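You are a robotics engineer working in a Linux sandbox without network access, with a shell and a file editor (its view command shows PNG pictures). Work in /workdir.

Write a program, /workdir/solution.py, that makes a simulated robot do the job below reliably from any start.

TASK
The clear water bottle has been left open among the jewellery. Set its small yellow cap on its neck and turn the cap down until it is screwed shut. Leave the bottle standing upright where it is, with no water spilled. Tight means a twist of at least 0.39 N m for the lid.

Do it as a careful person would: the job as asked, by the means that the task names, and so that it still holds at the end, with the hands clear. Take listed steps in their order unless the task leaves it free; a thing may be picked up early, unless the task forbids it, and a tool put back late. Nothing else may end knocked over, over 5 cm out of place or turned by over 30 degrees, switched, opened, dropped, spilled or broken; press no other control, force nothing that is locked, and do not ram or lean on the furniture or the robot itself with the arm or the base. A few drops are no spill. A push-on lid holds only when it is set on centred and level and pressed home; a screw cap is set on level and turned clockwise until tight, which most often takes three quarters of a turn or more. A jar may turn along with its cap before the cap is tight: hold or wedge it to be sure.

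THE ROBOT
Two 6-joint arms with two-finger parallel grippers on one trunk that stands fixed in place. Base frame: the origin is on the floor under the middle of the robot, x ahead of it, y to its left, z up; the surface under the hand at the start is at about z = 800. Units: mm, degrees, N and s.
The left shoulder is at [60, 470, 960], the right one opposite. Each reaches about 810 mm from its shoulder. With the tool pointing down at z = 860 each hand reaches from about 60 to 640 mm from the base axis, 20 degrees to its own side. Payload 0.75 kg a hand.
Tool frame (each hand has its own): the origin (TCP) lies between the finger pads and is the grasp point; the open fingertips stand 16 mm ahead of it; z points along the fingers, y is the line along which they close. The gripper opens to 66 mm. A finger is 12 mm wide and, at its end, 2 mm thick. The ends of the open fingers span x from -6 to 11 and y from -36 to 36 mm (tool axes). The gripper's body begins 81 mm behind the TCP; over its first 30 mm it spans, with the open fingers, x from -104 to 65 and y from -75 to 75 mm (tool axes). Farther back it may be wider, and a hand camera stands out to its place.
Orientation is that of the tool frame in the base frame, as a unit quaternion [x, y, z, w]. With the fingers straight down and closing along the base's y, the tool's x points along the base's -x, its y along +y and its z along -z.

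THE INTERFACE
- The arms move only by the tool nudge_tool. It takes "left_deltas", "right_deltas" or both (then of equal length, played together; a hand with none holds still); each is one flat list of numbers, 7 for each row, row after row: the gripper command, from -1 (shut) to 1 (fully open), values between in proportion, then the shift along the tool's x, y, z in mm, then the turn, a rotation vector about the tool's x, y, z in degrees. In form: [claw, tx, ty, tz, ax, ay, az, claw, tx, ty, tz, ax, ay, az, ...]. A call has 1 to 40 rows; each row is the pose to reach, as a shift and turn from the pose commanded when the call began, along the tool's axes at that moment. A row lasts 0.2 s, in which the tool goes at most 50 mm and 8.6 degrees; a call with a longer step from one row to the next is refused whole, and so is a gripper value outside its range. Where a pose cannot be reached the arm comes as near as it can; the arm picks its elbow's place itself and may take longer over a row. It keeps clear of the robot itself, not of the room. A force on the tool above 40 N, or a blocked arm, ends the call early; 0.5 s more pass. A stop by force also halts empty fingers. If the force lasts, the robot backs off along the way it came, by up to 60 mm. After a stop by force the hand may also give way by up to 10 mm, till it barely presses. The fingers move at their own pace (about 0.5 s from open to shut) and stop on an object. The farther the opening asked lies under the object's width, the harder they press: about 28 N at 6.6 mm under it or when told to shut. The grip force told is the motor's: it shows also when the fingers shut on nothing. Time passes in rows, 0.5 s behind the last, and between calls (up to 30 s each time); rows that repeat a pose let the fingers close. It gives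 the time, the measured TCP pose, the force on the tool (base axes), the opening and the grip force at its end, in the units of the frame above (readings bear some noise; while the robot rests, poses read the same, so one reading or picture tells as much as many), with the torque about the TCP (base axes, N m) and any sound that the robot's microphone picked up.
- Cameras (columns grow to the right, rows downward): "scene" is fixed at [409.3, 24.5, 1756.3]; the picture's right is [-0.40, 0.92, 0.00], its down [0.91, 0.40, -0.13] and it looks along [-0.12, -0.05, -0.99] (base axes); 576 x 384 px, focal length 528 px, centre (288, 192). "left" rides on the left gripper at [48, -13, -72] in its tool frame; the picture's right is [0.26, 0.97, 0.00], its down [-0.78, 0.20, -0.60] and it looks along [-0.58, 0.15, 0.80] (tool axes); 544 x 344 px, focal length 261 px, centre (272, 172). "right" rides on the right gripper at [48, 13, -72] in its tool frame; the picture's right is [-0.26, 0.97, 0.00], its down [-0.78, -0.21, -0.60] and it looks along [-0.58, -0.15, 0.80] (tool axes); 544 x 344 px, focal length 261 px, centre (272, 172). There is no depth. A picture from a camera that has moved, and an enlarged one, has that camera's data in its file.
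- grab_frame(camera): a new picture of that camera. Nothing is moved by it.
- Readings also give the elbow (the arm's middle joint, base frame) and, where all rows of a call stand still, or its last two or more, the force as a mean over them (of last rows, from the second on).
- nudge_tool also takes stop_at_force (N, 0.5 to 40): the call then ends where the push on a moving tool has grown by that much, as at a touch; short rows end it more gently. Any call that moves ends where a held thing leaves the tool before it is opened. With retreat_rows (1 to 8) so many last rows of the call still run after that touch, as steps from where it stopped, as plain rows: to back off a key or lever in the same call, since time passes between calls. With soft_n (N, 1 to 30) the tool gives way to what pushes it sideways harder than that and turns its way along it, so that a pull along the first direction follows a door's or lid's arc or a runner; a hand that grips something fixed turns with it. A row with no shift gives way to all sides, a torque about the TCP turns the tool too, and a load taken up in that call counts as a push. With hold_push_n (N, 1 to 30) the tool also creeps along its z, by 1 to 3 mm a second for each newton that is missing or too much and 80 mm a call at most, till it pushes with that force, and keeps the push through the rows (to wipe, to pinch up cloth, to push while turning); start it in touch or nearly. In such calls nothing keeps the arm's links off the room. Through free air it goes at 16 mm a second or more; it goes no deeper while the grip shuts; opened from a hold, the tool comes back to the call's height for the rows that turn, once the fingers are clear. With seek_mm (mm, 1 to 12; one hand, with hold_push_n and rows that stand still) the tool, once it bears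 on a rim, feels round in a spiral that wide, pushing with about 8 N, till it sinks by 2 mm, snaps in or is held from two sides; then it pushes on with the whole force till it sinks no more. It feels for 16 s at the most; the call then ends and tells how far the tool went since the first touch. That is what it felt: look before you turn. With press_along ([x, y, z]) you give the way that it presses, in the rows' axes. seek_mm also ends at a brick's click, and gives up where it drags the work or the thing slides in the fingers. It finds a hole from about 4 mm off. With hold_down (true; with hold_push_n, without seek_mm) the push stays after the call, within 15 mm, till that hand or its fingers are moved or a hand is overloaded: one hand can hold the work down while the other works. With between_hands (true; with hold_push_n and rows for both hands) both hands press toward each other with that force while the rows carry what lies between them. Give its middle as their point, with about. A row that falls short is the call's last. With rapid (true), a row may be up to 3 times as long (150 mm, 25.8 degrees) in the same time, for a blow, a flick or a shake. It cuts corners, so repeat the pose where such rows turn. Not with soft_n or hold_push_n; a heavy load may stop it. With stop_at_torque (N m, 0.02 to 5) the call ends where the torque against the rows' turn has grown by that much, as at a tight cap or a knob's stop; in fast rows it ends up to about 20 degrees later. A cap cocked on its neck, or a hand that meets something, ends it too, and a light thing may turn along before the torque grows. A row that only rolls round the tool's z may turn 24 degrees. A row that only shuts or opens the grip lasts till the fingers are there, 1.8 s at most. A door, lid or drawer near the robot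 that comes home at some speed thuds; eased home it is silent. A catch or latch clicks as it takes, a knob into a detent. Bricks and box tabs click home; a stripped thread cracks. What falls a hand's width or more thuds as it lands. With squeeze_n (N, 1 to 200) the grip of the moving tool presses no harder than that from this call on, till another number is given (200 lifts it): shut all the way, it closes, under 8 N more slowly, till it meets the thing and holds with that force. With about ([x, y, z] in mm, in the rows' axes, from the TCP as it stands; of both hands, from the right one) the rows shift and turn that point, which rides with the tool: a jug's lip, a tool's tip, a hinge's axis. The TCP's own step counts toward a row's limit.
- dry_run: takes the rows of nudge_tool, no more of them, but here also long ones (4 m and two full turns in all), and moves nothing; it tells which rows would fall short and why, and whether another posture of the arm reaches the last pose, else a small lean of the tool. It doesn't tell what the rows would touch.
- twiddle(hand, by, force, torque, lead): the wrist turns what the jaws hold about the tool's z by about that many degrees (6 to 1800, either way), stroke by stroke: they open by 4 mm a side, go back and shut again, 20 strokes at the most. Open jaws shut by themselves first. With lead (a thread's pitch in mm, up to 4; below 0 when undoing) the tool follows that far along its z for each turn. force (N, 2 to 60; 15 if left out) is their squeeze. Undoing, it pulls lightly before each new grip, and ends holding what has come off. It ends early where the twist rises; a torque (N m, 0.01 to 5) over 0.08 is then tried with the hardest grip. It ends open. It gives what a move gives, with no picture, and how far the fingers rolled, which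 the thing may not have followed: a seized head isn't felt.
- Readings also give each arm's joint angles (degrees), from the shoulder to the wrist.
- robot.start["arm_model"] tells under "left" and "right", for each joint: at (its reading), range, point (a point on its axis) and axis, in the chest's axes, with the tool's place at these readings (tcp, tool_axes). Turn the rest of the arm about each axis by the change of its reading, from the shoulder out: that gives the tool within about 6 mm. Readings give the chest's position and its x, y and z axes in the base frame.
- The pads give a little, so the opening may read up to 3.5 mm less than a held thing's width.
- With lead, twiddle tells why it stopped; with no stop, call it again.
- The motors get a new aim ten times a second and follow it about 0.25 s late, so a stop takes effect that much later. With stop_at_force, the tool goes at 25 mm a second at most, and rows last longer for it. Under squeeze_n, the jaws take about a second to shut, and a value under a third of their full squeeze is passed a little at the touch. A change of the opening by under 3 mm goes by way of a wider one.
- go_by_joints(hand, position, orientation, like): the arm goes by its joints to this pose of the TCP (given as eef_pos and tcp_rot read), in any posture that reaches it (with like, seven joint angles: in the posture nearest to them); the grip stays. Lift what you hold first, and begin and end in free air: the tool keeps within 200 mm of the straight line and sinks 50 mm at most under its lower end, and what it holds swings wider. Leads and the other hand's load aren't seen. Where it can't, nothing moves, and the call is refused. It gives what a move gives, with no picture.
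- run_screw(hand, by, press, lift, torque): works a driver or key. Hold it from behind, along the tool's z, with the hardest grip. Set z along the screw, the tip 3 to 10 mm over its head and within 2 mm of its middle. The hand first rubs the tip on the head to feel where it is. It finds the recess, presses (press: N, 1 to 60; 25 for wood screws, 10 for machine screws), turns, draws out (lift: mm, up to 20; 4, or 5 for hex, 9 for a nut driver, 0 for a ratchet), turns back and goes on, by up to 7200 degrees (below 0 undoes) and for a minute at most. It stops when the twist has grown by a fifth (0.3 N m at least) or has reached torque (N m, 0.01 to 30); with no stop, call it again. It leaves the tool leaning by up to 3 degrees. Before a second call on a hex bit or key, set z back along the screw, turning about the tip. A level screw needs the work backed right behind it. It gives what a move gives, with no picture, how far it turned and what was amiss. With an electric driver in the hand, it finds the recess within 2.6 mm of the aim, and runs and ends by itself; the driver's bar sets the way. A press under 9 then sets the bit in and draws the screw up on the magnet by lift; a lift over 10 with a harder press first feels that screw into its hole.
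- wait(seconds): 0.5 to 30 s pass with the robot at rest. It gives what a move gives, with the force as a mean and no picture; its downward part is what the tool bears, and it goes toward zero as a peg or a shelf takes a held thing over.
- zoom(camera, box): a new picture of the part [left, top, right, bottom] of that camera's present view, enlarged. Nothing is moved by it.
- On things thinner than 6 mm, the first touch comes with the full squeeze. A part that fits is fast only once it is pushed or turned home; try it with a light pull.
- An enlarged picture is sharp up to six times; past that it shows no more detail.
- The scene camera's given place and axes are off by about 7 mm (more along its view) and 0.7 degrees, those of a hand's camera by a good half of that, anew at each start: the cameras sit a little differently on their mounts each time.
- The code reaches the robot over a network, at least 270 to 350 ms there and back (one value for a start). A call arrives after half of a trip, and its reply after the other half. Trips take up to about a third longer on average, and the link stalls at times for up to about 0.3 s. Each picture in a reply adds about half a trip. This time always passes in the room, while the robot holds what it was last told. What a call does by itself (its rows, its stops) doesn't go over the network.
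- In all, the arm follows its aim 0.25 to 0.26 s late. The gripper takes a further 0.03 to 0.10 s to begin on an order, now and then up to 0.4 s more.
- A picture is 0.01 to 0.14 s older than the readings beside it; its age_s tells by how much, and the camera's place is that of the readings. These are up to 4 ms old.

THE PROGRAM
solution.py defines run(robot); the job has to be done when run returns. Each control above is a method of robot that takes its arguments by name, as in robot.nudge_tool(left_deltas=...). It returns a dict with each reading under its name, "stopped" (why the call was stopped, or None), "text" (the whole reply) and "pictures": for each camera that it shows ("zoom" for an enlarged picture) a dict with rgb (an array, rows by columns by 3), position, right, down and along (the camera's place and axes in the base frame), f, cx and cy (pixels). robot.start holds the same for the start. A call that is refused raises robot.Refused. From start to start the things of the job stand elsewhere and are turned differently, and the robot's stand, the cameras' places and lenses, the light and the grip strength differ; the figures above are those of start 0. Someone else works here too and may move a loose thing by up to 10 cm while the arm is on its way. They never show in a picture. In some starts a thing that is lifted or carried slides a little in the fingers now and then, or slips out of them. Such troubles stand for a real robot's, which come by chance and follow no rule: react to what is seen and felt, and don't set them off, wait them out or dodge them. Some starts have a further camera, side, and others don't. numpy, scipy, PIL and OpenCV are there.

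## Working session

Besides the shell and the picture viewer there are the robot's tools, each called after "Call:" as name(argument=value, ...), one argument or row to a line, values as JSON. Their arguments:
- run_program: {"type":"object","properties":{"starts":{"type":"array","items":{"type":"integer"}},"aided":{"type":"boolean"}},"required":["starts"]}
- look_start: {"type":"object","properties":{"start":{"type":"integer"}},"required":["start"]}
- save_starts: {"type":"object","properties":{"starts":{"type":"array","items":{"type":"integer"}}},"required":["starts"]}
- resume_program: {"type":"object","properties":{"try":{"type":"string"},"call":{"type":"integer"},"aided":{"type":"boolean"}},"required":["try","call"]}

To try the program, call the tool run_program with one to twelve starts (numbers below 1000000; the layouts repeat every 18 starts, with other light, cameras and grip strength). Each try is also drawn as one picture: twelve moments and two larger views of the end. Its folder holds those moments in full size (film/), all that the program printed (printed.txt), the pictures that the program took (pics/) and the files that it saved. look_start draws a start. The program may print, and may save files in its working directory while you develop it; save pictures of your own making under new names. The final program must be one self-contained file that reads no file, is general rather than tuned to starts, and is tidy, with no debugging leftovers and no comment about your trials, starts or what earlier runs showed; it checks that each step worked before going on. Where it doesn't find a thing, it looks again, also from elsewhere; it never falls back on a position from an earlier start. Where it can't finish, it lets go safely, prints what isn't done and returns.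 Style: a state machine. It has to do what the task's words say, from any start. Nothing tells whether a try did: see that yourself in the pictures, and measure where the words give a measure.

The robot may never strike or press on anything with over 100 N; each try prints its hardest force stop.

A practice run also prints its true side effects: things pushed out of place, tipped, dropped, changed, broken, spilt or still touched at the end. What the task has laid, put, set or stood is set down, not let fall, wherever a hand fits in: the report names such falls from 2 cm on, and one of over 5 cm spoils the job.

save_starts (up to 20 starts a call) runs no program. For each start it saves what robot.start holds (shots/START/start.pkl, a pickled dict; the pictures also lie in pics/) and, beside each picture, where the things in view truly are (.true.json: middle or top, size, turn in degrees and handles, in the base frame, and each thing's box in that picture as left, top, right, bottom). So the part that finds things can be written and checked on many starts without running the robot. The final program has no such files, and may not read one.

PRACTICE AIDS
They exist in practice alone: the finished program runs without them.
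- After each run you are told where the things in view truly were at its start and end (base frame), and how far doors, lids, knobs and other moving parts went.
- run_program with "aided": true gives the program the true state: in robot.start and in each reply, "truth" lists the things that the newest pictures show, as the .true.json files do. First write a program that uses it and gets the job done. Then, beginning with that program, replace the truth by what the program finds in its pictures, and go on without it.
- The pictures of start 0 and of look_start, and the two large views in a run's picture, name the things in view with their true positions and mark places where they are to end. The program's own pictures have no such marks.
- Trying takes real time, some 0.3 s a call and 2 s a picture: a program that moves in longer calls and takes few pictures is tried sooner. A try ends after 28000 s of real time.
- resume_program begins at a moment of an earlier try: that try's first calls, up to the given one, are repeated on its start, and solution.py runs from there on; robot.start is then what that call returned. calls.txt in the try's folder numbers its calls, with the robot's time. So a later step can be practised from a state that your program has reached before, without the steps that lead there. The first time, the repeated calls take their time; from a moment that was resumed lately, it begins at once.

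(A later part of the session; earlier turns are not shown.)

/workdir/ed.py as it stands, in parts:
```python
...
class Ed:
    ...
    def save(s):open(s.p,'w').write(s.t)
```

Call:
run_program(
  starts=[212,213,214,215,216,217,31340,64011,90022,200003,360024,720025],
)

```text
start 212: the program ran to its end; ended at 275 s after 180 calls; force stops 0; side effects: none; picture: runs/041_start212/film.png
truly, at the start (base frame, mm): water bottle middle [513.0, 181.0, 906.0], turned 2.0 degrees; lid middle [370.0, -80.0, 806.0], turned -90.0 degrees; green ring dish middle [550.0, 290.0, 809.0], turned -90.0 degrees; rose gold butterfly bracelet chain middle [596.0, -143.0, 844.0]; scale tare key middle [498.0, 414.0, 819.0], slid to -0.0 (shut 0.0, open 2.0)
truly, at the end (base frame, mm): water bottle middle [513.0, 179.0, 906.0], turned 0.0 degrees; lid middle [513.0, 179.0, 1010.0], turned -10.0 degrees; rose gold marquise ring middle [530.0, -359.0, 820.0], turned -88.0 degrees; dull gold band middle [535.0, 305.0, 805.0], turned -80.0 degrees; pearl sprig ring middle [552.0, -358.0, 820.0], turned -88.0 degrees; scale tare key middle [498.0, 414.0, 819.0], slid to -0.0 (shut 0.0, open 2.0); gold bar ring middle [510.0, -423.0, 820.0], turned -91.0 degrees; green ring dish middle [550.0, 290.0, 809.0], turned -90.0 degrees; dull silver twist ring middle [562.0, 272.0, 805.0], turned -30.0 degrees; rose gold spiral ring middle [573.0, -358.0, 819.0], turned -88.0 degrees; rose gold bar ring middle [531.0, -423.0, 820.0], turned -91.0 degrees; shell ring tray middle [564.0, -359.0, 811.0], turned -88.0 degrees; knot ring tray middle [594.0, -292.0, 811.0], turned -91.0 degrees; rose gold wreath ring middle [552.0, -422.0, 819.0], turned -91.0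 degrees; bracelet display block middle [618.0, -182.0, 827.0], turned -90.0 degrees; white shell ring middle [594.0, -358.0, 819.0], turned -88.0 degrees
truly, parts that move: scale tare key slides from 0 (shut) to 2 (open) mm: -0 at the start, -0 to -0 on the way, -0 at the end; cleaner start key slides from 0 (shut) to 2 (open) mm: -0 at the start, -0 to -0 on the way, -0 at the end; cleaner lid turns from 0 (shut) to 105 (open) degrees: -0 at the start, -0 to -0 on the way, -0 at the end
Done: the cap is screwed home, turned 282 degrees to 0.48 N m.

start 213: the program ran to its end; ended at 244 s after 164 calls; force stops 0; side effects: none; picture: runs/041_start213/film.png
truly, at the start (base frame, mm): water bottle middle [477.0, -88.0, 907.0], turned -114.0 degrees; lid middle [370.0, -130.0, 806.0], turned -90.0 degrees; scale tare key middle [498.0, 364.0, 819.0], slid to -0.0 (shut 0.0, open 2.0); jewellery scale middle [545.0, 400.0, 811.0], turned -90.0 degrees; rose gold butterfly bracelet middle [599.0, -232.0, 854.0], turned -88.0 degrees; dull gold band middle [535.0, 255.0, 805.0], turned -80.0 degrees; rose gold butterfly bracelet chain middle [596.0, -193.0, 844.0]; green ring dish middle [550.0, 240.0, 809.0], turned -90.0 degrees; cleaner start key middle [681.0, 318.0, 834.0], slid to -0.0 (shut 0.0, open 2.0); dull silver twist ring middle [562.0, 222.0, 805.0], turned -30.0 degrees; bracelet display block middle [618.0, -232.0, 827.0], turned -90.0 degrees; cleaner lid middle [757.0, 370.0, 894.0], turned to -0.0 degrees (shut 0.0, open 105.0)
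truly, at the end (base frame, mm): water bottle middle [477.0, -90.0, 907.0], turned -115.0 degrees; lid middle [474.0, -90.0, 1011.0], turned 24.0 degrees; scale tare key middle [498.0, 364.0, 819.0], slid to -0.0 (shut 0.0, open 2.0); dull gold band middle [535.0, 255.0, 805.0], turned -80.0 degrees; rose gold butterfly bracelet middle [599.0, -232.0, 854.0], turned -88.0 degrees; green ring dish middle [550.0, 240.0, 809.0], turned -90.0 degrees; rose gold butterfly bracelet chain middle [596.0, -193.0, 844.0]; dull silver twist ring middle [562.0, 222.0, 805.0], turned -30.0 degrees; rose gold butterfly bracelet chain middle [599.0, -270.0, 844.0]; rose gold knot ring middle [559.0, -341.0, 820.0], turned -91.0 degrees; rose gold marquise ring middle [529.0, -410.0, 820.0], turned -88.0 degrees; silver knot ring middle [581.0, -341.0, 820.0], turned -92.0 degrees; jewellery scale middle [545.0, 400.0, 811.0], turned -90.0 degrees; pearl sprig ring middle [552.0, -409.0, 820.0], turned -88.0 degrees; bracelet display block middle [618.0, -232.0, 827.0], turned -90.0 degrees
truly, parts that move: scale tare key slides from 0 (shut) to 2 (open) mm: -0 at the start, -0 to -0 on the way, -0 at the end; cleaner start key slides from 0 (shut) to 2 (open) mm: -0 at the start, -0 to -0 on the way, -0 at the end; cleaner lid turns from 0 (shut) to 105 (open) degrees: -0 at the start, -0 to -0 on the way, -0 at the end; cleaning drawer slides from 0 (shut) to 280 (open) mm: 0 at the start, 0 to 0 on the way, 0 at the end
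Done: the cap is screwed home, turned 281 degrees to 0.52 N m.

start 214: the program ran to its end; ended at 239 s after 163 calls; force stops 0; side effects: none; picture: runs/041_start214/film.png
truly, at the start (base frame, mm): water bottle middle [486.0, 126.0, 906.0], turned 85.0 degrees; lid middle [370.0, -80.0, 806.0], turned -90.0 degrees; green ring dish middle [550.0, 290.0, 809.0], turned -90.0 degrees; scale tare key middle [498.0, 414.0, 819.0], slid to -0.0 (shut 0.0, open 2.0)
truly, at the end (base frame, mm): water bottle middle [488.0, 127.0, 906.0], turned 85.0 degrees; lid middle [488.0, 127.0, 1010.0], turned -17.0 degrees; rose gold marquise ring middle [529.0, -360.0, 820.0], turned -88.0 degrees; pearl sprig ring middle [552.0, -359.0, 820.0], turned -88.0 degrees; dull gold band middle [535.0, 305.0, 805.0], turned -80.0 degrees; gold bar ring middle [510.0, -423.0, 820.0], turned -91.0 degrees; scale tare key middle [498.0, 414.0, 819.0], slid to -0.0 (shut 0.0, open 2.0); green ring dish middle [550.0, 290.0, 809.0], turned -90.0 degrees; dull silver twist ring middle [562.0, 272.0, 805.0], turned -30.0 degrees; rose gold bar ring middle [531.0, -424.0, 820.0], turned -91.0 degrees; rose gold spiral ring middle [572.0, -358.0, 819.0], turned -88.0 degrees; shell ring tray middle [564.0, -359.0, 811.0], turned -88.0 degrees; knot ring tray middle [594.0, -292.0, 811.0], turned -91.0 degrees; rose gold wreath ring middle [552.0, -422.0, 819.0], turned -91.0 degrees; bracelet display block middle [618.0, -182.0, 827.0], turned -90.0 degrees; white shell ring middle [593.0, -359.0, 819.0], turned -88.0 degrees
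truly, parts that move: scale tare key slides from 0 (shut) to 2 (open) mm: -0 at the start, -0 to -0 on the way, -0 at the end; cleaner start key slides from 0 (shut) to 2 (open) mm: -0 at the start, -0 to -0 on the way, -0 at the end; cleaner lid turns from 0 (shut) to 105 (open) degrees: -0 at the start, -0 to -0 on the way, -0 at the end
Done: the cap is screwed home, turned 282 degrees to 0.49 N m.

start 215: the program ran to its end; ended at 241 s after 162 calls; force stops 0; side effects: none; picture: runs/041_start215/film.png
truly, at the start (base frame, mm): water bottle middle [443.0, 82.0, 906.0], turned 32.0 degrees; lid middle [370.0, -30.0, 806.0], turned -90.0 degrees; rose gold butterfly bracelet middle [599.0, -132.0, 854.0], turned -88.0 degrees; rose gold butterfly bracelet chain middle [596.0, -93.0, 844.0]; green ring dish middle [550.0, 340.0, 809.0], turned -90.0 degrees
truly, at the end (base frame, mm): water bottle middle [445.0, 85.0, 906.0], turned 32.0 degrees; lid middle [445.0, 85.0, 1010.0], turned -54.0 degrees; rose gold marquise ring middle [530.0, -309.0, 820.0], turned -88.0 degrees; gold bar ring middle [510.0, -373.0, 820.0], turned -91.0 degrees; pearl sprig ring middle [552.0, -308.0, 820.0], turned -88.0 degrees; rose gold bar ring middle [531.0, -373.0, 820.0], turned -91.0 degrees; rose gold butterfly bracelet chain middle [599.0, -170.0, 844.0]; rose gold butterfly bracelet middle [599.0, -132.0, 854.0], turned -88.0 degrees; dull gold band middle [535.0, 355.0, 805.0], turned -80.0 degrees; shell ring tray middle [564.0, -309.0, 811.0], turned -88.0 degrees; rose gold wreath ring middle [552.0, -372.0, 819.0], turned -91.0 degrees; green ring dish middle [550.0, 340.0, 809.0], turned -90.0 degrees; dull silver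 twist ring middle [562.0, 322.0, 805.0], turned -30.0 degrees; wreath ring tray middle [545.0, -375.0, 811.0], turned -91.0 degrees; rose gold butterfly bracelet chain middle [596.0, -93.0, 844.0]; knot ring tray middle [594.0, -242.0, 811.0], turned -91.0 degrees
truly, parts that move: cleaner start key slides from 0 (shut) to 2 (open) mm: -0 at the start, -0 to -0 on the way, -0 at the end
Done: the cap is screwed home, turned 283 degrees to 0.53 N m.

start 216: the program ran to its end; ended at 254 s after 173 calls; force stops 0; side effects: none; picture: runs/041_start216/film.png
truly, at the start (base frame, mm): water bottle middle [478.0, 25.0, 907.0], turned 34.0 degrees; lid middle [370.0, -30.0, 806.0], turned -90.0 degrees
truly, at the end (base frame, mm): water bottle middle [475.0, 26.0, 907.0], turned 30.0 degrees; lid middle [473.0, 26.0, 1010.0], turned -35.0 degrees; rose gold marquise ring middle [530.0, -309.0, 820.0], turned -88.0 degrees; gold bar ring middle [510.0, -373.0, 820.0], turned -91.0 degrees; pearl sprig ring middle [552.0, -308.0, 820.0], turned -88.0 degrees; rose gold bar ring middle [531.0, -374.0, 820.0], turned -91.0 degrees; shell ring tray middle [564.0, -309.0, 811.0], turned -88.0 degrees; rose gold wreath ring middle [552.0, -372.0, 819.0], turned -91.0 degrees; wreath ring tray middle [545.0, -375.0, 811.0], turned -91.0 degrees; knot ring tray middle [595.0, -242.0, 811.0], turned -91.0 degrees; gold wreath ring middle [573.0, -373.0, 819.0], turned -91.0 degrees; dull gold band middle [535.0, 355.0, 805.0], turned -80.0 degrees; green ring dish middle [550.0, 340.0, 809.0], turned -90.0 degrees; dull silver twist ring middle [562.0, 322.0, 805.0], turned -30.0 degrees; bracelet display block middle [618.0, -132.0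, 827.0], turned -90.0 degrees; scale tare key middle [498.0, 464.0, 819.0], slid to -0.0 (shut 0.0, open 2.0)
truly, parts that move: scale tare key slides from 0 (shut) to 2 (open) mm: -0 at the start, -0 to -0 on the way, -0 at the end; cleaner start key slides from 0 (shut) to 2 (open) mm: -0 at the start, -0 to -0 on the way, -0 at the end
Done: the cap is screwed home, turned 296 degrees to 0.52 N m.

start 217: the program ran to its end; ended at 270 s after 165 calls; force stops 0; side effects: none; picture: runs/041_start217/film.png
truly, at the start (base frame, mm): water bottle middle [410.0, 25.0, 906.0], turned -62.0 degrees; lid middle [370.0, -80.0, 806.0], turned -90.0 degrees; cleaning drawer middle [403.0, 90.0, 699.0], slid to 0.0 (shut 0.0, open 280.0)
truly, at the end (base frame, mm): water bottle middle [412.0, 27.0, 906.0], turned -60.0 degrees; lid middle [412.0, 27.0, 1010.0], turned -60.0 degrees; rose gold marquise ring middle [529.0, -360.0, 820.0], turned -88.0 degrees; rose gold butterfly bracelet chain middle [599.0, -220.0, 844.0]; dull gold band middle [535.0, 305.0, 805.0], turned -80.0 degrees; pearl sprig ring middle [552.0, -359.0, 820.0], turned -88.0 degrees; scale tare key middle [498.0, 414.0, 819.0], slid to -0.0 (shut 0.0, open 2.0); green ring dish middle [550.0, 290.0, 809.0], turned -90.0 degrees; gold bar ring middle [510.0, -423.0, 820.0], turned -91.0 degrees; dull silver twist ring middle [562.0, 272.0, 805.0], turned -30.0 degrees; rose gold spiral ring middle [572.0, -358.0, 819.0], turned -88.0 degrees; rose gold bar ring middle [531.0, -424.0, 820.0], turned -91.0 degrees; shell ring tray middle [564.0, -359.0, 811.0], turned -88.0 degrees; knot ring tray middle [594.0, -292.0, 811.0], turned -91.0 degrees;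 bracelet display block middle [618.0, -182.0, 827.0], turned -90.0 degrees; rose gold wreath ring middle [552.0, -422.0, 819.0], turned -91.0 degrees
truly, parts that move: cleaning drawer slides from 0 (shut) to 280 (open) mm: 0 at the start, 0 to 0 on the way, 0 at the end; scale tare key slides from 0 (shut) to 2 (open) mm: -0 at the start, -0 to -0 on the way, -0 at the end; cleaner start key slides from 0 (shut) to 2 (open) mm: -0 at the start, -0 to -0 on the way, -0 at the end
Done: the cap is screwed home, turned 298 degrees to 0.46 N m.

start 31340: the program ran to its end; ended at 259 s after 174 calls; force stops 0; side effects: none; picture: runs/041_start31340/film.png
truly, at the start (base frame, mm): water bottle middle [528.0, 60.0, 906.0], turned -178.0 degrees; lid middle [370.0, -130.0, 806.0], turned -90.0 degrees
truly, at the end (base frame, mm): water bottle middle [531.0, 60.0, 906.0], turned -179.0 degrees; lid middle [531.0, 60.0, 1010.0], turned -6.0 degrees; scale tare key middle [498.0, 364.0, 819.0], slid to -0.0 (shut 0.0, open 2.0); dull gold band middle [535.0, 255.0, 805.0], turned -80.0 degrees; green ring dish middle [550.0, 240.0, 809.0], turned -90.0 degrees; dull silver twist ring middle [562.0, 222.0, 805.0], turned -30.0 degrees; rose gold marquise ring middle [529.0, -410.0, 820.0], turned -88.0 degrees; silver knot ring middle [581.0, -341.0, 820.0], turned -92.0 degrees; pearl sprig ring middle [552.0, -409.0, 820.0], turned -88.0 degrees; bracelet display block middle [618.0, -232.0, 827.0], turned -90.0 degrees; jewellery scale middle [545.0, 400.0, 811.0], turned -90.0 degrees; knot ring tray middle [594.0, -342.0, 811.0], turned -91.0 degrees; rose gold spiral ring middle [572.0, -408.0, 819.0], turned -88.0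 degrees; shell ring tray middle [564.0, -409.0, 811.0], turned -88.0 degrees
truly, parts that move: scale tare key slides from 0 (shut) to 2 (open) mm: -0 at the start, -0 to -0 on the way, -0 at the end; cleaner start key slides from 0 (shut) to 2 (open) mm: -0 at the start, -0 to -0 on the way, -0 at the end; cleaner lid turns from 0 (shut) to 105 (open) degrees: -0 at the start, -0 to -0 on the way, -0 at the end
Done: the cap is screwed home, turned 295 degrees to 0.54 N m.

start 64011: the program ran to its end; ended at 246 s after 168 calls; force stops 0; side effects: none; picture: runs/041_start64011/film.png
truly, at the start (base frame, mm): water bottle middle [415.0, 125.0, 906.0], turned 82.0 degrees; lid middle [370.0, -80.0, 806.0], turned -90.0 degrees; rose gold butterfly bracelet chain middle [596.0, -143.0, 844.0]; green ring dish middle [550.0, 290.0, 809.0], turned -90.0 degrees; scale tare key middle [498.0, 414.0, 819.0], slid to -0.0 (shut 0.0, open 2.0)
truly, at the end (base frame, mm): water bottle middle [415.0, 127.0, 906.0], turned 75.0 degrees; lid middle [415.0, 127.0, 1010.0], turned -19.0 degrees; rose gold marquise ring middle [530.0, -359.0, 820.0], turned -88.0 degrees; rose gold butterfly bracelet chain middle [599.0, -220.0, 844.0]; dull gold band middle [535.0, 305.0, 805.0], turned -80.0 degrees; pearl sprig ring middle [552.0, -358.0, 820.0], turned -88.0 degrees; scale tare key middle [498.0, 414.0, 819.0], slid to -0.0 (shut 0.0, open 2.0); rose gold butterfly bracelet chain middle [596.0, -143.0, 844.0]; green ring dish middle [550.0, 290.0, 809.0], turned -90.0 degrees; silver knot ring middle [581.0, -290.0, 820.0], turned -92.0 degrees; gold bar ring middle [510.0, -423.0, 820.0], turned -91.0 degrees; dull silver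 twist ring middle [562.0, 272.0, 805.0], turned -30.0 degrees; rose gold spiral ring middle [573.0, -358.0, 819.0], turned -88.0 degrees; rose gold bar ring middle [531.0, -423.0, 820.0], turned -91.0 degrees; shell ring tray middle [564.0, -359.0, 811.0], turned -88.0 degrees; silver butterfly bracelet middle [636.0, -181.0, 854.0], turned -88.0 degrees
truly, parts that move: scale tare key slides from 0 (shut) to 2 (open) mm: -0 at the start, -0 to -0 on the way, -0 at the end; cleaner start key slides from 0 (shut) to 2 (open) mm: -0 at the start, -0 to -0 on the way, -0 at the end; cleaner lid turns from 0 (shut) to 105 (open) degrees: -0 at the start, -0 to -0 on the way, -0 at the end
Done: the cap is screwed home, turned 279 degrees to 0.52 N m.

start 90022: the program ran to its end; ended at 245 s after 166 calls; force stops 0; side effects: none; picture: runs/041_start90022/film.png
truly, at the start (base frame, mm): water bottle middle [449.0, -99.0, 906.0], turned -121.0 degrees; rose gold butterfly bracelet chain middle [599.0, -270.0, 844.0]; lid middle [370.0, -130.0, 806.0], turned -90.0 degrees; shell ring tray middle [564.0, -409.0, 811.0], turned -88.0 degrees; knot ring tray middle [594.0, -342.0, 811.0], turned -91.0 degrees; wreath ring tray middle [545.0, -475.0, 811.0], turned -91.0 degrees; bracelet display block middle [618.0, -232.0, 827.0], turned -90.0 degrees; cleaning drawer middle [403.0, 40.0, 699.0], slid to 0.0 (shut 0.0, open 280.0)
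truly, at the end (base frame, mm): water bottle middle [451.0, -102.0, 906.0], turned -125.0 degrees; lid middle [451.0, -102.0, 1010.0], turned -1.0 degrees; scale tare key middle [498.0, 364.0, 819.0], slid to -0.0 (shut 0.0, open 2.0); dull gold band middle [535.0, 255.0, 805.0], turned -80.0 degrees; green ring dish middle [550.0, 240.0, 809.0], turned -90.0 degrees; dull silver twist ring middle [562.0, 222.0, 805.0], turned -30.0 degrees; rose gold butterfly bracelet chain middle [599.0, -270.0, 844.0]; rose gold knot ring middle [559.0, -341.0, 820.0], turned -91.0 degrees; rose gold marquise ring middle [529.0, -410.0, 820.0], turned -88.0 degrees; silver knot ring middle [581.0, -341.0, 820.0], turned -92.0 degrees; jewellery scale middle [545.0, 400.0, 811.0], turned -90.0 degrees; pearl sprig ring middle [552.0, -409.0, 820.0], turned -88.0 degrees; bracelet display block middle [618.0, -232.0, 827.0], turned -90.0 degrees; silver butterfly bracelet chain middle [636.0, -269.0, 846.0]
truly, parts that move: cleaning drawer slides from 0 (shut) to 280 (open) mm: 0 at the start, 0 to 0 on the way, 0 at the end; scale tare key slides from 0 (shut) to 2 (open) mm: -0 at the start, -0 to -0 on the way, -0 at the end
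Done: the cap is screwed home, turned 298 degrees to 0.60 N m.

start 200003: the program ran to its end; ended at 345 s after 226 calls; force stops 0; side effects: none; picture: runs/041_start200003/film.png
truly, at the start (base frame, mm): water bottle middle [618.0, 89.0, 906.0], turned 115.0 degrees; lid middle [370.0, -80.0, 806.0], turned -90.0 degrees; dull gold band middle [535.0, 305.0, 805.0], turned -80.0 degrees; green ring dish middle [550.0, 290.0, 809.0], turned -90.0 degrees; scale tare key middle [498.0, 414.0, 819.0], slid to -0.0 (shut 0.0, open 2.0)
truly, at the end (base frame, mm): water bottle middle [608.0, 89.0, 906.0], turned 108.0 degrees; lid middle [608.0, 89.0, 1010.0], turned -2.0 degrees; rose gold marquise ring middle [530.0, -359.0, 820.0], turned -88.0 degrees; dull gold band middle [535.0, 305.0, 805.0], turned -80.0 degrees; green ring dish middle [550.0, 290.0, 809.0], turned -90.0 degrees; scale tare key middle [498.0, 414.0, 819.0], slid to -0.0 (shut 0.0, open 2.0); pearl sprig ring middle [552.0, -358.0, 820.0], turned -88.0 degrees; gold bar ring middle [510.0, -423.0, 820.0], turned -91.0 degrees; silver knot ring middle [581.0, -290.0, 820.0], turned -92.0 degrees; dull silver twist ring middle [562.0, 272.0, 805.0], turned -30.0 degrees; rose gold spiral ring middle [573.0, -358.0, 819.0], turned -88.0 degrees; rose gold bar ring middle [531.0, -423.0, 820.0], turned -91.0 degrees; shell ring tray middle [564.0, -359.0, 811.0], turned -88.0 degrees; knot ring tray middle [594.0, -292.0, 811.0], turned -91.0 degrees; rose gold wreath ring middle [552.0, -422.0, 819.0], turned -91.0 degrees; bracelet display block middle [618.0, -182.0, 827.0], turned -90.0 degrees
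truly, parts that move: scale tare key slides from 0 (shut) to 2 (open) mm: -0 at the start, -0 to -0 on the way, -0 at the end; cleaner start key slides from 0 (shut) to 2 (open) mm: -0 at the start, -0 to -0 on the way, -0 at the end; cleaner lid turns from 0 (shut) to 105 (open) degrees: -0 at the start, -0 to -0 on the way, -0 at the end
Done: the cap is screwed home, turned 302 degrees to 0.52 N m.

start 360024: the program ran to its end; ended at 266 s after 182 calls; force stops 0; side effects: none; picture: runs/041_start360024/film.png
truly, at the start (base frame, mm): water bottle middle [474.0, 163.0, 906.0], turned 154.0 degrees; lid middle [420.0, -80.0, 806.0], turned -90.0 degrees; green ring dish middle [600.0, 290.0, 809.0], turned -90.0 degrees
truly, at the end (base frame, mm): water bottle middle [477.0, 164.0, 906.0], turned 153.0 degrees; lid middle [477.0, 164.0, 1010.0], turned -2.0 degrees; rose gold marquise ring middle [579.0, -360.0, 820.0], turned -88.0 degrees; gold bar ring middle [560.0, -423.0, 820.0], turned -91.0 degrees; rose gold butterfly bracelet middle [649.0, -182.0, 854.0], turned -88.0 degrees; dull gold band middle [585.0, 305.0, 805.0], turned -80.0 degrees; pearl sprig ring middle [602.0, -359.0, 820.0], turned -88.0 degrees; scale tare key middle [548.0, 414.0, 819.0], slid to -0.0 (shut 0.0, open 2.0)
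truly, parts that move: scale tare key slides from 0 (shut) to 2 (open) mm: -0 at the start, -0 to -0 on the way, -0 at the end; cleaner start key slides from 0 (shut) to 2 (open) mm: -0 at the start, -0 to -0 on the way, -0 at the end; cleaner lid turns from 0 (shut) to 105 (open) degrees: -0 at the start, -0 to -0 on the way, -0 at the end
Done: the cap is screwed home, turned 304 degrees to 0.60 N m.

start 720025: the program ran to its end; ended at 269 s after 187 calls; force stops 0; side effects: none; picture: runs/041_start720025/film.png
truly, at the start (base frame, mm): water bottle middle [473.0, -14.0, 907.0], turned 131.0 degrees; lid middle [370.0, -30.0, 806.0], turned -90.0 degrees; rose gold butterfly bracelet chain middle [596.0, -93.0, 844.0]
truly, at the end (base frame, mm): water bottle middle [475.0, -15.0, 907.0], turned 127.0 degrees; lid middle [473.0, -15.0, 1010.0], turned 24.0 degrees; rose gold marquise ring middle [529.0, -310.0, 820.0], turned -88.0 degrees; gold bar ring middle [510.0, -373.0, 820.0], turned -91.0 degrees; pearl sprig ring middle [552.0, -309.0, 820.0], turned -88.0 degrees; rose gold bar ring middle [531.0, -374.0, 820.0], turned -91.0 degrees; dull gold band middle [535.0, 355.0, 805.0], turned -80.0 degrees; rose gold spiral ring middle [572.0, -308.0, 819.0], turned -88.0 degrees; green ring dish middle [550.0, 340.0, 809.0], turned -90.0 degrees; shell ring tray middle [564.0, -309.0, 811.0], turned -88.0 degrees; rose gold wreath ring middle [552.0, -372.0, 819.0], turned -91.0 degrees; dull silver twist ring middle [562.0, 322.0, 805.0], turned -30.0 degrees; wreath ring tray middle [545.0, -375.0, 811.0], turned -91.0 degrees; knot ring tray middle [594.0, -242.0, 811.0], turned -91.0 degrees; white shell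 ring middle [593.0, -309.0, 819.0], turned -88.0 degrees; gold wreath ring middle [573.0, -373.0, 819.0], turned -91.0 degrees
Done: the cap is screwed home, turned 289 degrees to 0.56 N m.
```

Call:
run_program(
  starts=[5408,18009,54010,126011,450012,810013],
)

```text
start 5408: the program ran to its end; ended at 244 s after 171 calls; force stops 0; side effects: none; picture: runs/042_start5408/film.png
truly, at the start (base frame, mm): water bottle middle [469.0, 62.0, 907.0], turned -119.0 degrees; lid middle [370.0, -30.0, 806.0], turned -90.0 degrees; cleaning drawer middle [403.0, 140.0, 699.0], slid to 0.0 (shut 0.0, open 280.0)
truly, at the end (base frame, mm): water bottle middle [469.0, 64.0, 907.0], turned -118.0 degrees; lid middle [467.0, 64.0, 1010.0], turned -41.0 degrees; rose gold marquise ring middle [530.0, -309.0, 820.0], turned -88.0 degrees; gold bar ring middle [510.0, -373.0, 820.0], turned -91.0 degrees; pearl sprig ring middle [552.0, -309.0, 820.0], turned -88.0 degrees; rose gold bar ring middle [531.0, -373.0, 820.0], turned -91.0 degrees; shell ring tray middle [564.0, -309.0, 811.0], turned -88.0 degrees; rose gold wreath ring middle [552.0, -372.0, 819.0], turned -91.0 degrees; wreath ring tray middle [545.0, -375.0, 811.0], turned -91.0 degrees; dull gold band middle [535.0, 355.0, 805.0], turned -80.0 degrees; knot ring tray middle [595.0, -242.0, 811.0], turned -91.0 degrees; gold wreath ring middle [573.0, -373.0, 819.0], turned -91.0 degrees; green ring dish middle [550.0, 340.0, 809.0], turned -90.0 degrees; dull silver twist ring middle [562.0, 322.0, 805.0], turned -30.0 degrees; bracelet display block middle [618.0, -132.0, 827.0], turned -90.0 degrees
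truly, parts that move: cleaning drawer slides from 0 (shut) to 280 (open) mm: 0 at the start, 0 to 0 on the way, 0 at the end; cleaner start key slides from 0 (shut) to 2 (open) mm: -0 at the start, -0 to -0 on the way, -0 at the end
Done: the cap is screwed home, turned 286 degrees to 0.48 N m.

start 18009: the program ran to its end; ended at 264 s after 188 calls; force stops 0; side effects: none; picture: runs/042_start18009/film.png
truly, at the start (base frame, mm): water bottle middle [478.0, -3.0, 907.0], turned -115.0 degrees; lid middle [370.0, -80.0, 806.0], turned -90.0 degrees; rose gold butterfly bracelet chain middle [596.0, -143.0, 844.0]; cleaning drawer middle [403.0, 90.0, 699.0], slid to 0.0 (shut 0.0, open 280.0)
truly, at the end (base frame, mm): water bottle middle [476.0, -7.0, 907.0], turned -125.0 degrees; lid middle [474.0, -7.0, 1011.0], turned -47.0 degrees; dull gold band middle [535.0, 305.0, 805.0], turned -80.0 degrees; green ring dish middle [550.0, 290.0, 809.0], turned -90.0 degrees; scale tare key middle [498.0, 414.0, 819.0], slid to -0.0 (shut 0.0, open 2.0); rose gold marquise ring middle [530.0, -359.0, 820.0], turned -88.0 degrees; dull silver twist ring middle [562.0, 272.0, 805.0], turned -30.0 degrees; rose gold knot ring middle [559.0, -291.0, 820.0], turned -91.0 degrees; pearl sprig ring middle [552.0, -359.0, 820.0], turned -88.0 degrees; gold bar ring middle [510.0, -423.0, 820.0], turned -91.0 degrees; rose gold butterfly bracelet chain middle [596.0, -143.0, 844.0]; silver knot ring middle [581.0, -290.0, 820.0], turned -92.0 degrees; rose gold bar ring middle [531.0, -424.0, 820.0], turned -91.0 degrees; rose gold spiral ring middle [573.0, -358.0, 819.0], turned -88.0 degrees; shell ring tray middle [564.0, -359.0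, 811.0], turned -88.0 degrees; knot ring tray middle [595.0, -292.0, 811.0], turned -91.0 degrees
truly, parts that move: cleaning drawer slides from 0 (shut) to 280 (open) mm: 0 at the start, 0 to 0 on the way, 0 at the end; scale tare key slides from 0 (shut) to 2 (open) mm: -0 at the start, -0 to -0 on the way, -0 at the end; cleaner start key slides from 0 (shut) to 2 (open) mm: -0 at the start, -0 to -0 on the way, -0 at the end
Done: the cap is screwed home, turned 291 degrees to 0.51 N m.

start 54010: the program ran to its end; ended at 249 s after 168 calls; force stops 0; side effects: none; picture: runs/042_start54010/film.png
truly, at the start (base frame, mm): water bottle middle [437.0, 47.0, 906.0], turned 58.0 degrees; lid middle [370.0, -30.0, 806.0], turned -90.0 degrees
truly, at the end (base frame, mm): water bottle middle [439.0, 48.0, 906.0], turned 60.0 degrees; lid middle [439.0, 48.0, 1010.0], turned -62.0 degrees; rose gold marquise ring middle [529.0, -310.0, 820.0], turned -88.0 degrees; gold bar ring middle [510.0, -373.0, 820.0], turned -91.0 degrees; pearl sprig ring middle [552.0, -309.0, 820.0], turned -88.0 degrees; rose gold bar ring middle [531.0, -374.0, 820.0], turned -91.0 degrees; rose gold spiral ring middle [572.0, -308.0, 819.0], turned -88.0 degrees; dull gold band middle [535.0, 355.0, 805.0], turned -80.0 degrees; shell ring tray middle [564.0, -309.0, 811.0], turned -88.0 degrees; rose gold wreath ring middle [552.0, -372.0, 819.0], turned -91.0 degrees; green ring dish middle [550.0, 340.0, 809.0], turned -90.0 degrees; dull silver twist ring middle [562.0, 322.0, 805.0], turned -30.0 degrees; wreath ring tray middle [545.0, -375.0, 811.0], turned -91.0 degrees; knot ring tray middle [594.0, -242.0, 811.0], turned -91.0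 degrees; white shell ring middle [593.0, -309.0, 819.0], turned -88.0 degrees; scale tare key middle [498.0, 464.0, 819.0], slid to -0.0 (shut 0.0, open 2.0)
truly, parts that move: scale tare key slides from 0 (shut) to 2 (open) mm: -0 at the start, -0 to -0 on the way, -0 at the end
Done: the cap is screwed home, turned 283 degrees to 0.63 N m.

start 126011: the program ran to its end; ended at 245 s after 158 calls; force stops 0; side effects: none; picture: runs/042_start126011/film.png
truly, at the start (base frame, mm): water bottle middle [495.0, 173.0, 906.0], turned 92.0 degrees; lid middle [370.0, -80.0, 806.0], turned -90.0 degrees; scale tare key middle [498.0, 414.0, 819.0], slid to -0.0 (shut 0.0, open 2.0); dull gold band middle [535.0, 305.0, 805.0], turned -80.0 degrees; green ring dish middle [550.0, 290.0, 809.0], turned -90.0 degrees; dull silver twist ring middle [562.0, 272.0, 805.0], turned -30.0 degrees; rose gold butterfly bracelet chain middle [596.0, -143.0, 844.0]; jewellery scale middle [545.0, 450.0, 811.0], turned -90.0 degrees; rose gold butterfly bracelet middle [599.0, -182.0, 854.0], turned -88.0 degrees
truly, at the end (base frame, mm): water bottle middle [495.0, 173.0, 906.0], turned 92.0 degrees; lid middle [495.0, 173.0, 1010.0], turned 5.0 degrees; rose gold marquise ring middle [529.0, -360.0, 820.0], turned -88.0 degrees; rose gold butterfly bracelet middle [599.0, -182.0, 854.0], turned -88.0 degrees; rose gold butterfly bracelet chain middle [599.0, -220.0, 844.0]; pearl sprig ring middle [552.0, -359.0, 820.0], turned -88.0 degrees; rose gold butterfly bracelet chain middle [596.0, -143.0, 844.0]; gold bar ring middle [510.0, -423.0, 820.0], turned -91.0 degrees; dull gold band middle [535.0, 305.0, 805.0], turned -80.0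 degrees; scale tare key middle [498.0, 414.0, 819.0], slid to -0.0 (shut 0.0, open 2.0); green ring dish middle [550.0, 290.0, 809.0], turned -90.0 degrees; rose gold spiral ring middle [572.0, -358.0, 819.0], turned -88.0 degrees; dull silver twist ring middle [562.0, 272.0, 805.0], turned -30.0 degrees; rose gold bar ring middle [531.0, -424.0, 820.0], turned -91.0 degrees; shell ring tray middle [564.0, -359.0, 811.0], turned -88.0 degrees; silver butterfly bracelet middle [636.0, -181.0, 854.0], turned -88.0 degrees
truly, parts that move: scale tare key slides from 0 (shut) to 2 (open) mm: -0 at the start, -0 to -0 on the way, -0 at the end; cleaner start key slides from 0 (shut) to 2 (open) mm: -0 at the start, -0 to -0 on the way, -0 at the end; cleaner lid turns from 0 (shut) to 105 (open) degrees: -0 at the start, -0 to -0 on the way, -0 at the end
Done: the cap is screwed home, turned 278 degrees to 0.55 N m.

start 450012: the program ran to its end; ended at 243 s after 162 calls; force stops 0; side effects: none; picture: runs/042_start450012/film.png
truly, at the start (base frame, mm): water bottle middle [455.0, -49.0, 906.0], turned 171.0 degrees; lid middle [370.0, -80.0, 806.0], turned -90.0 degrees; rose gold butterfly bracelet middle [599.0, -182.0, 854.0], turned -88.0 degrees; rose gold knot ring middle [559.0, -291.0, 820.0], turned -91.0 degrees; rose gold butterfly bracelet chain middle [596.0, -143.0, 844.0]; rose gold marquise ring middle [530.0, -359.0, 820.0], turned -88.0 degrees; pearl sprig ring middle [552.0, -358.0, 820.0], turned -88.0 degrees; gold bar ring middle [510.0, -423.0, 820.0], turned -91.0 degrees; silver butterfly bracelet middle [636.0, -181.0, 854.0], turned -88.0 degrees; bracelet display block middle [618.0, -182.0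, 827.0], turned -90.0 degrees; rose gold spiral ring middle [573.0, -358.0, 819.0], turned -88.0 degrees; silver butterfly bracelet chain middle [636.0, -219.0, 846.0]; rose gold blossom ring middle [602.0, -292.0, 819.0], turned -91.0 degrees; silver butterfly bracelet chain middle [634.0, -144.0, 846.0]; shell ring tray middle [564.0, -359.0, 811.0], turned -88.0 degrees; knot ring tray middle [595.0, -292.0, 811.0], turned -91.0 degrees
truly, at the end (base frame, mm): water bottle middle [456.0, -51.0, 906.0], turned 170.0 degrees; lid middle [456.0, -51.0, 1010.0], turned 11.0 degrees; dull gold band middle [535.0, 305.0, 805.0], turned -80.0 degrees; scale tare key middle [498.0, 414.0, 819.0], slid to -0.0 (shut 0.0, open 2.0); green ring dish middle [550.0, 290.0, 809.0], turned -90.0 degrees; dull silver twist ring middle [562.0, 272.0, 805.0], turned -30.0 degrees; rose gold marquise ring middle [530.0, -359.0, 820.0], turned -88.0 degrees; rose gold knot ring middle [559.0, -291.0, 820.0], turned -91.0 degrees; rose gold butterfly bracelet middle [599.0, -182.0, 854.0], turned -88.0 degrees; pearl sprig ring middle [552.0, -358.0, 820.0], turned -88.0 degrees; rose gold butterfly bracelet chain middle [596.0, -143.0, 844.0]; gold bar ring middle [510.0, -423.0, 820.0], turned -91.0 degrees; rose gold spiral ring middle [573.0, -358.0, 819.0], turned -88.0 degrees; rose gold bar ring middle [531.0, -423.0, 820.0], turned -91.0 degrees; shell ring tray middle [564.0, -359.0, 811.0], turned -88.0 degrees; silver butterfly bracelet middle [636.0, -181.0, 854.0], turned -88.0 degrees
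truly, parts that move: scale tare key slides from 0 (shut) to 2 (open) mm: -0 at the start, -0 to -0 on the way, -0 at the end
Done: the cap is screwed home, turned 301 degrees to 0.55 N m.

start 810013: the program ran to its end; ended at 328 s after 228 calls; force stops 0; side effects: none; picture: runs/042_start810013/film.png
truly, at the start (base frame, mm): water bottle middle [581.0, 111.0, 906.0], turned 51.0 degrees; lid middle [420.0, -80.0, 806.0], turned -90.0 degrees; dull gold band middle [585.0, 305.0, 805.0], turned -80.0 degrees; green ring dish middle [600.0, 290.0, 809.0], turned -90.0 degrees
truly, at the end (base frame, mm): water bottle middle [582.0, 112.0, 906.0], turned 48.0 degrees; lid middle [582.0, 112.0, 1010.0], turned -15.0 degrees; rose gold marquise ring middle [580.0, -359.0, 820.0], turned -88.0 degrees; scale tare key middle [548.0, 414.0, 819.0], slid to -0.0 (shut 0.0, open 2.0); dull gold band middle [585.0, 305.0, 805.0], turned -80.0 degrees; rose gold butterfly bracelet middle [649.0, -182.0, 854.0], turned -88.0 degrees; rose gold butterfly bracelet chain middle [649.0, -220.0, 844.0]
truly, parts that move: scale tare key slides from 0 (shut) to 2 (open) mm: -0 at the start, -0 to -0 on the way, -0 at the end; cleaner start key slides from 0 (shut) to 2 (open) mm: -0 at the start, -0 to -0 on the way, -0 at the end; cleaner lid turns from 0 (shut) to 105 (open) degrees: -0 at the start, -0 to -0 on the way, -0 at the end
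Done: the cap is screwed home, turned 288 degrees to 0.52 N m.
```

```bash
cd /workdir && python - <<'E'
from PIL import Image,ImageDraw
import glob
D=sorted(glob.glob('runs/04[12]_start*'),key=lambda d:(d[5:8],int(d.split('start')[1])))
M=Image.new('RGB',(6*216,3*310))
for i,d in enumerate(D):
    P=sorted(glob.glob(d+'/pics/*_zoom.png'))
    a=Image.open(P[-2]).convert('RGB').resize((216,166))
    b=Image.open(sorted(glob.glob(d+'/film/*.png'))[-1]).convert('RGB').resize((216,144),Image.LANCZOS)
    g=ImageDraw.Draw(a);g.rectangle((0,0,50,12),fill='black');g.text((2,1),d.split('start')[1],fill='white')
    M.paste(a,(216*(i%6),310*(i//6)));M.paste(b,(216*(i%6),310*(i//6)+166))
M.save('/tmp/m.png')
E
cmp main.py solution.py && cmp solution.py runs/041_start212/solution.py && echo same; cp solution.py final_v2.py; grep -nE "open\(|pickle|truth|import " solution.py; awk 'length>120' solution.py | wc -l
```

```text
same
8:from collections import Counter, namedtuple
9:from functools import partial
11:import cv2
12:import numpy as np
13:from scipy.ndimage import map_coordinates
14:from scipy.optimize import least_squares
15:from scipy.spatial.transform import Rotation
0
```

View /tmp/m.png

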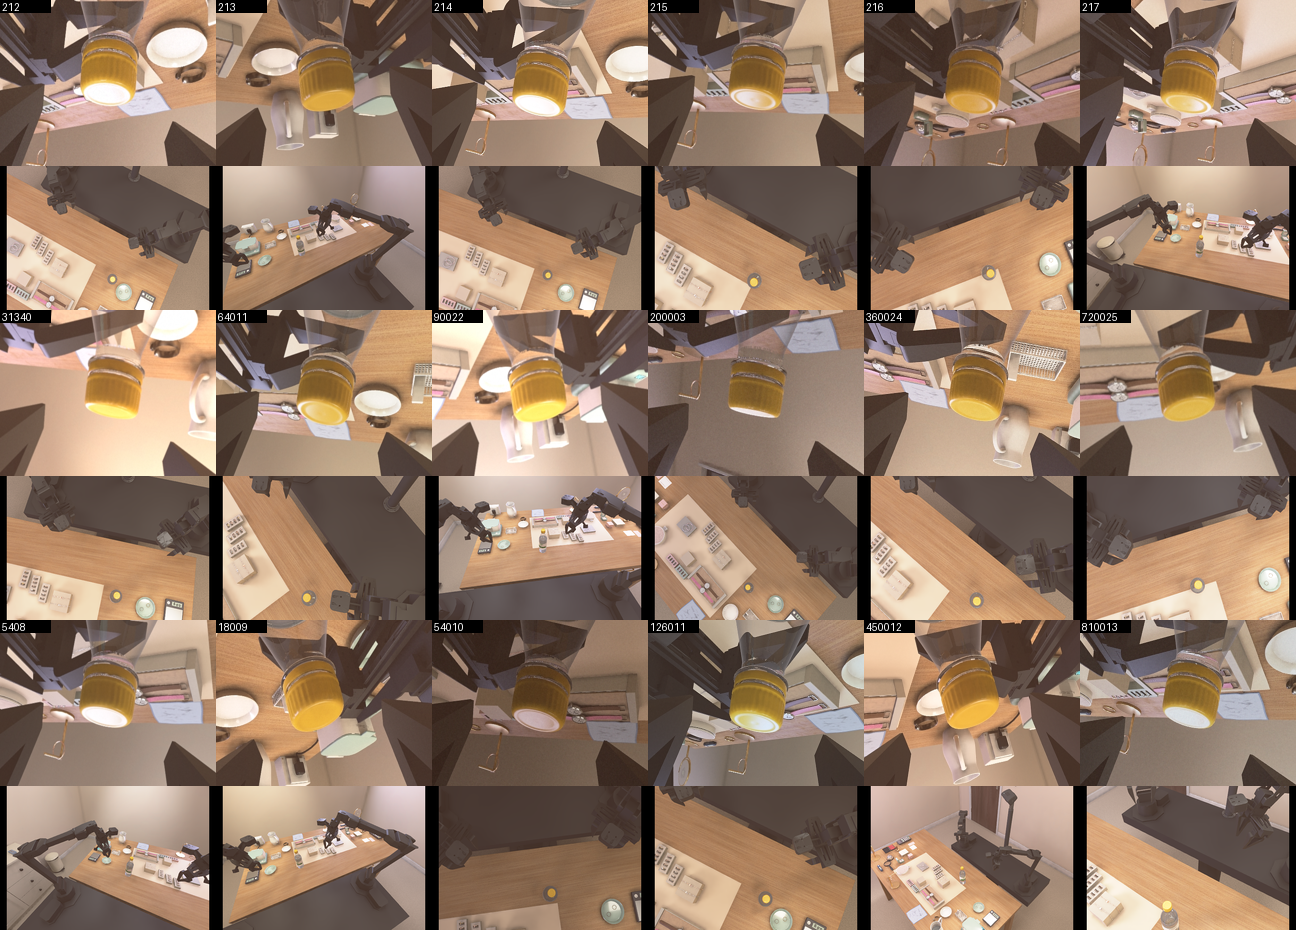

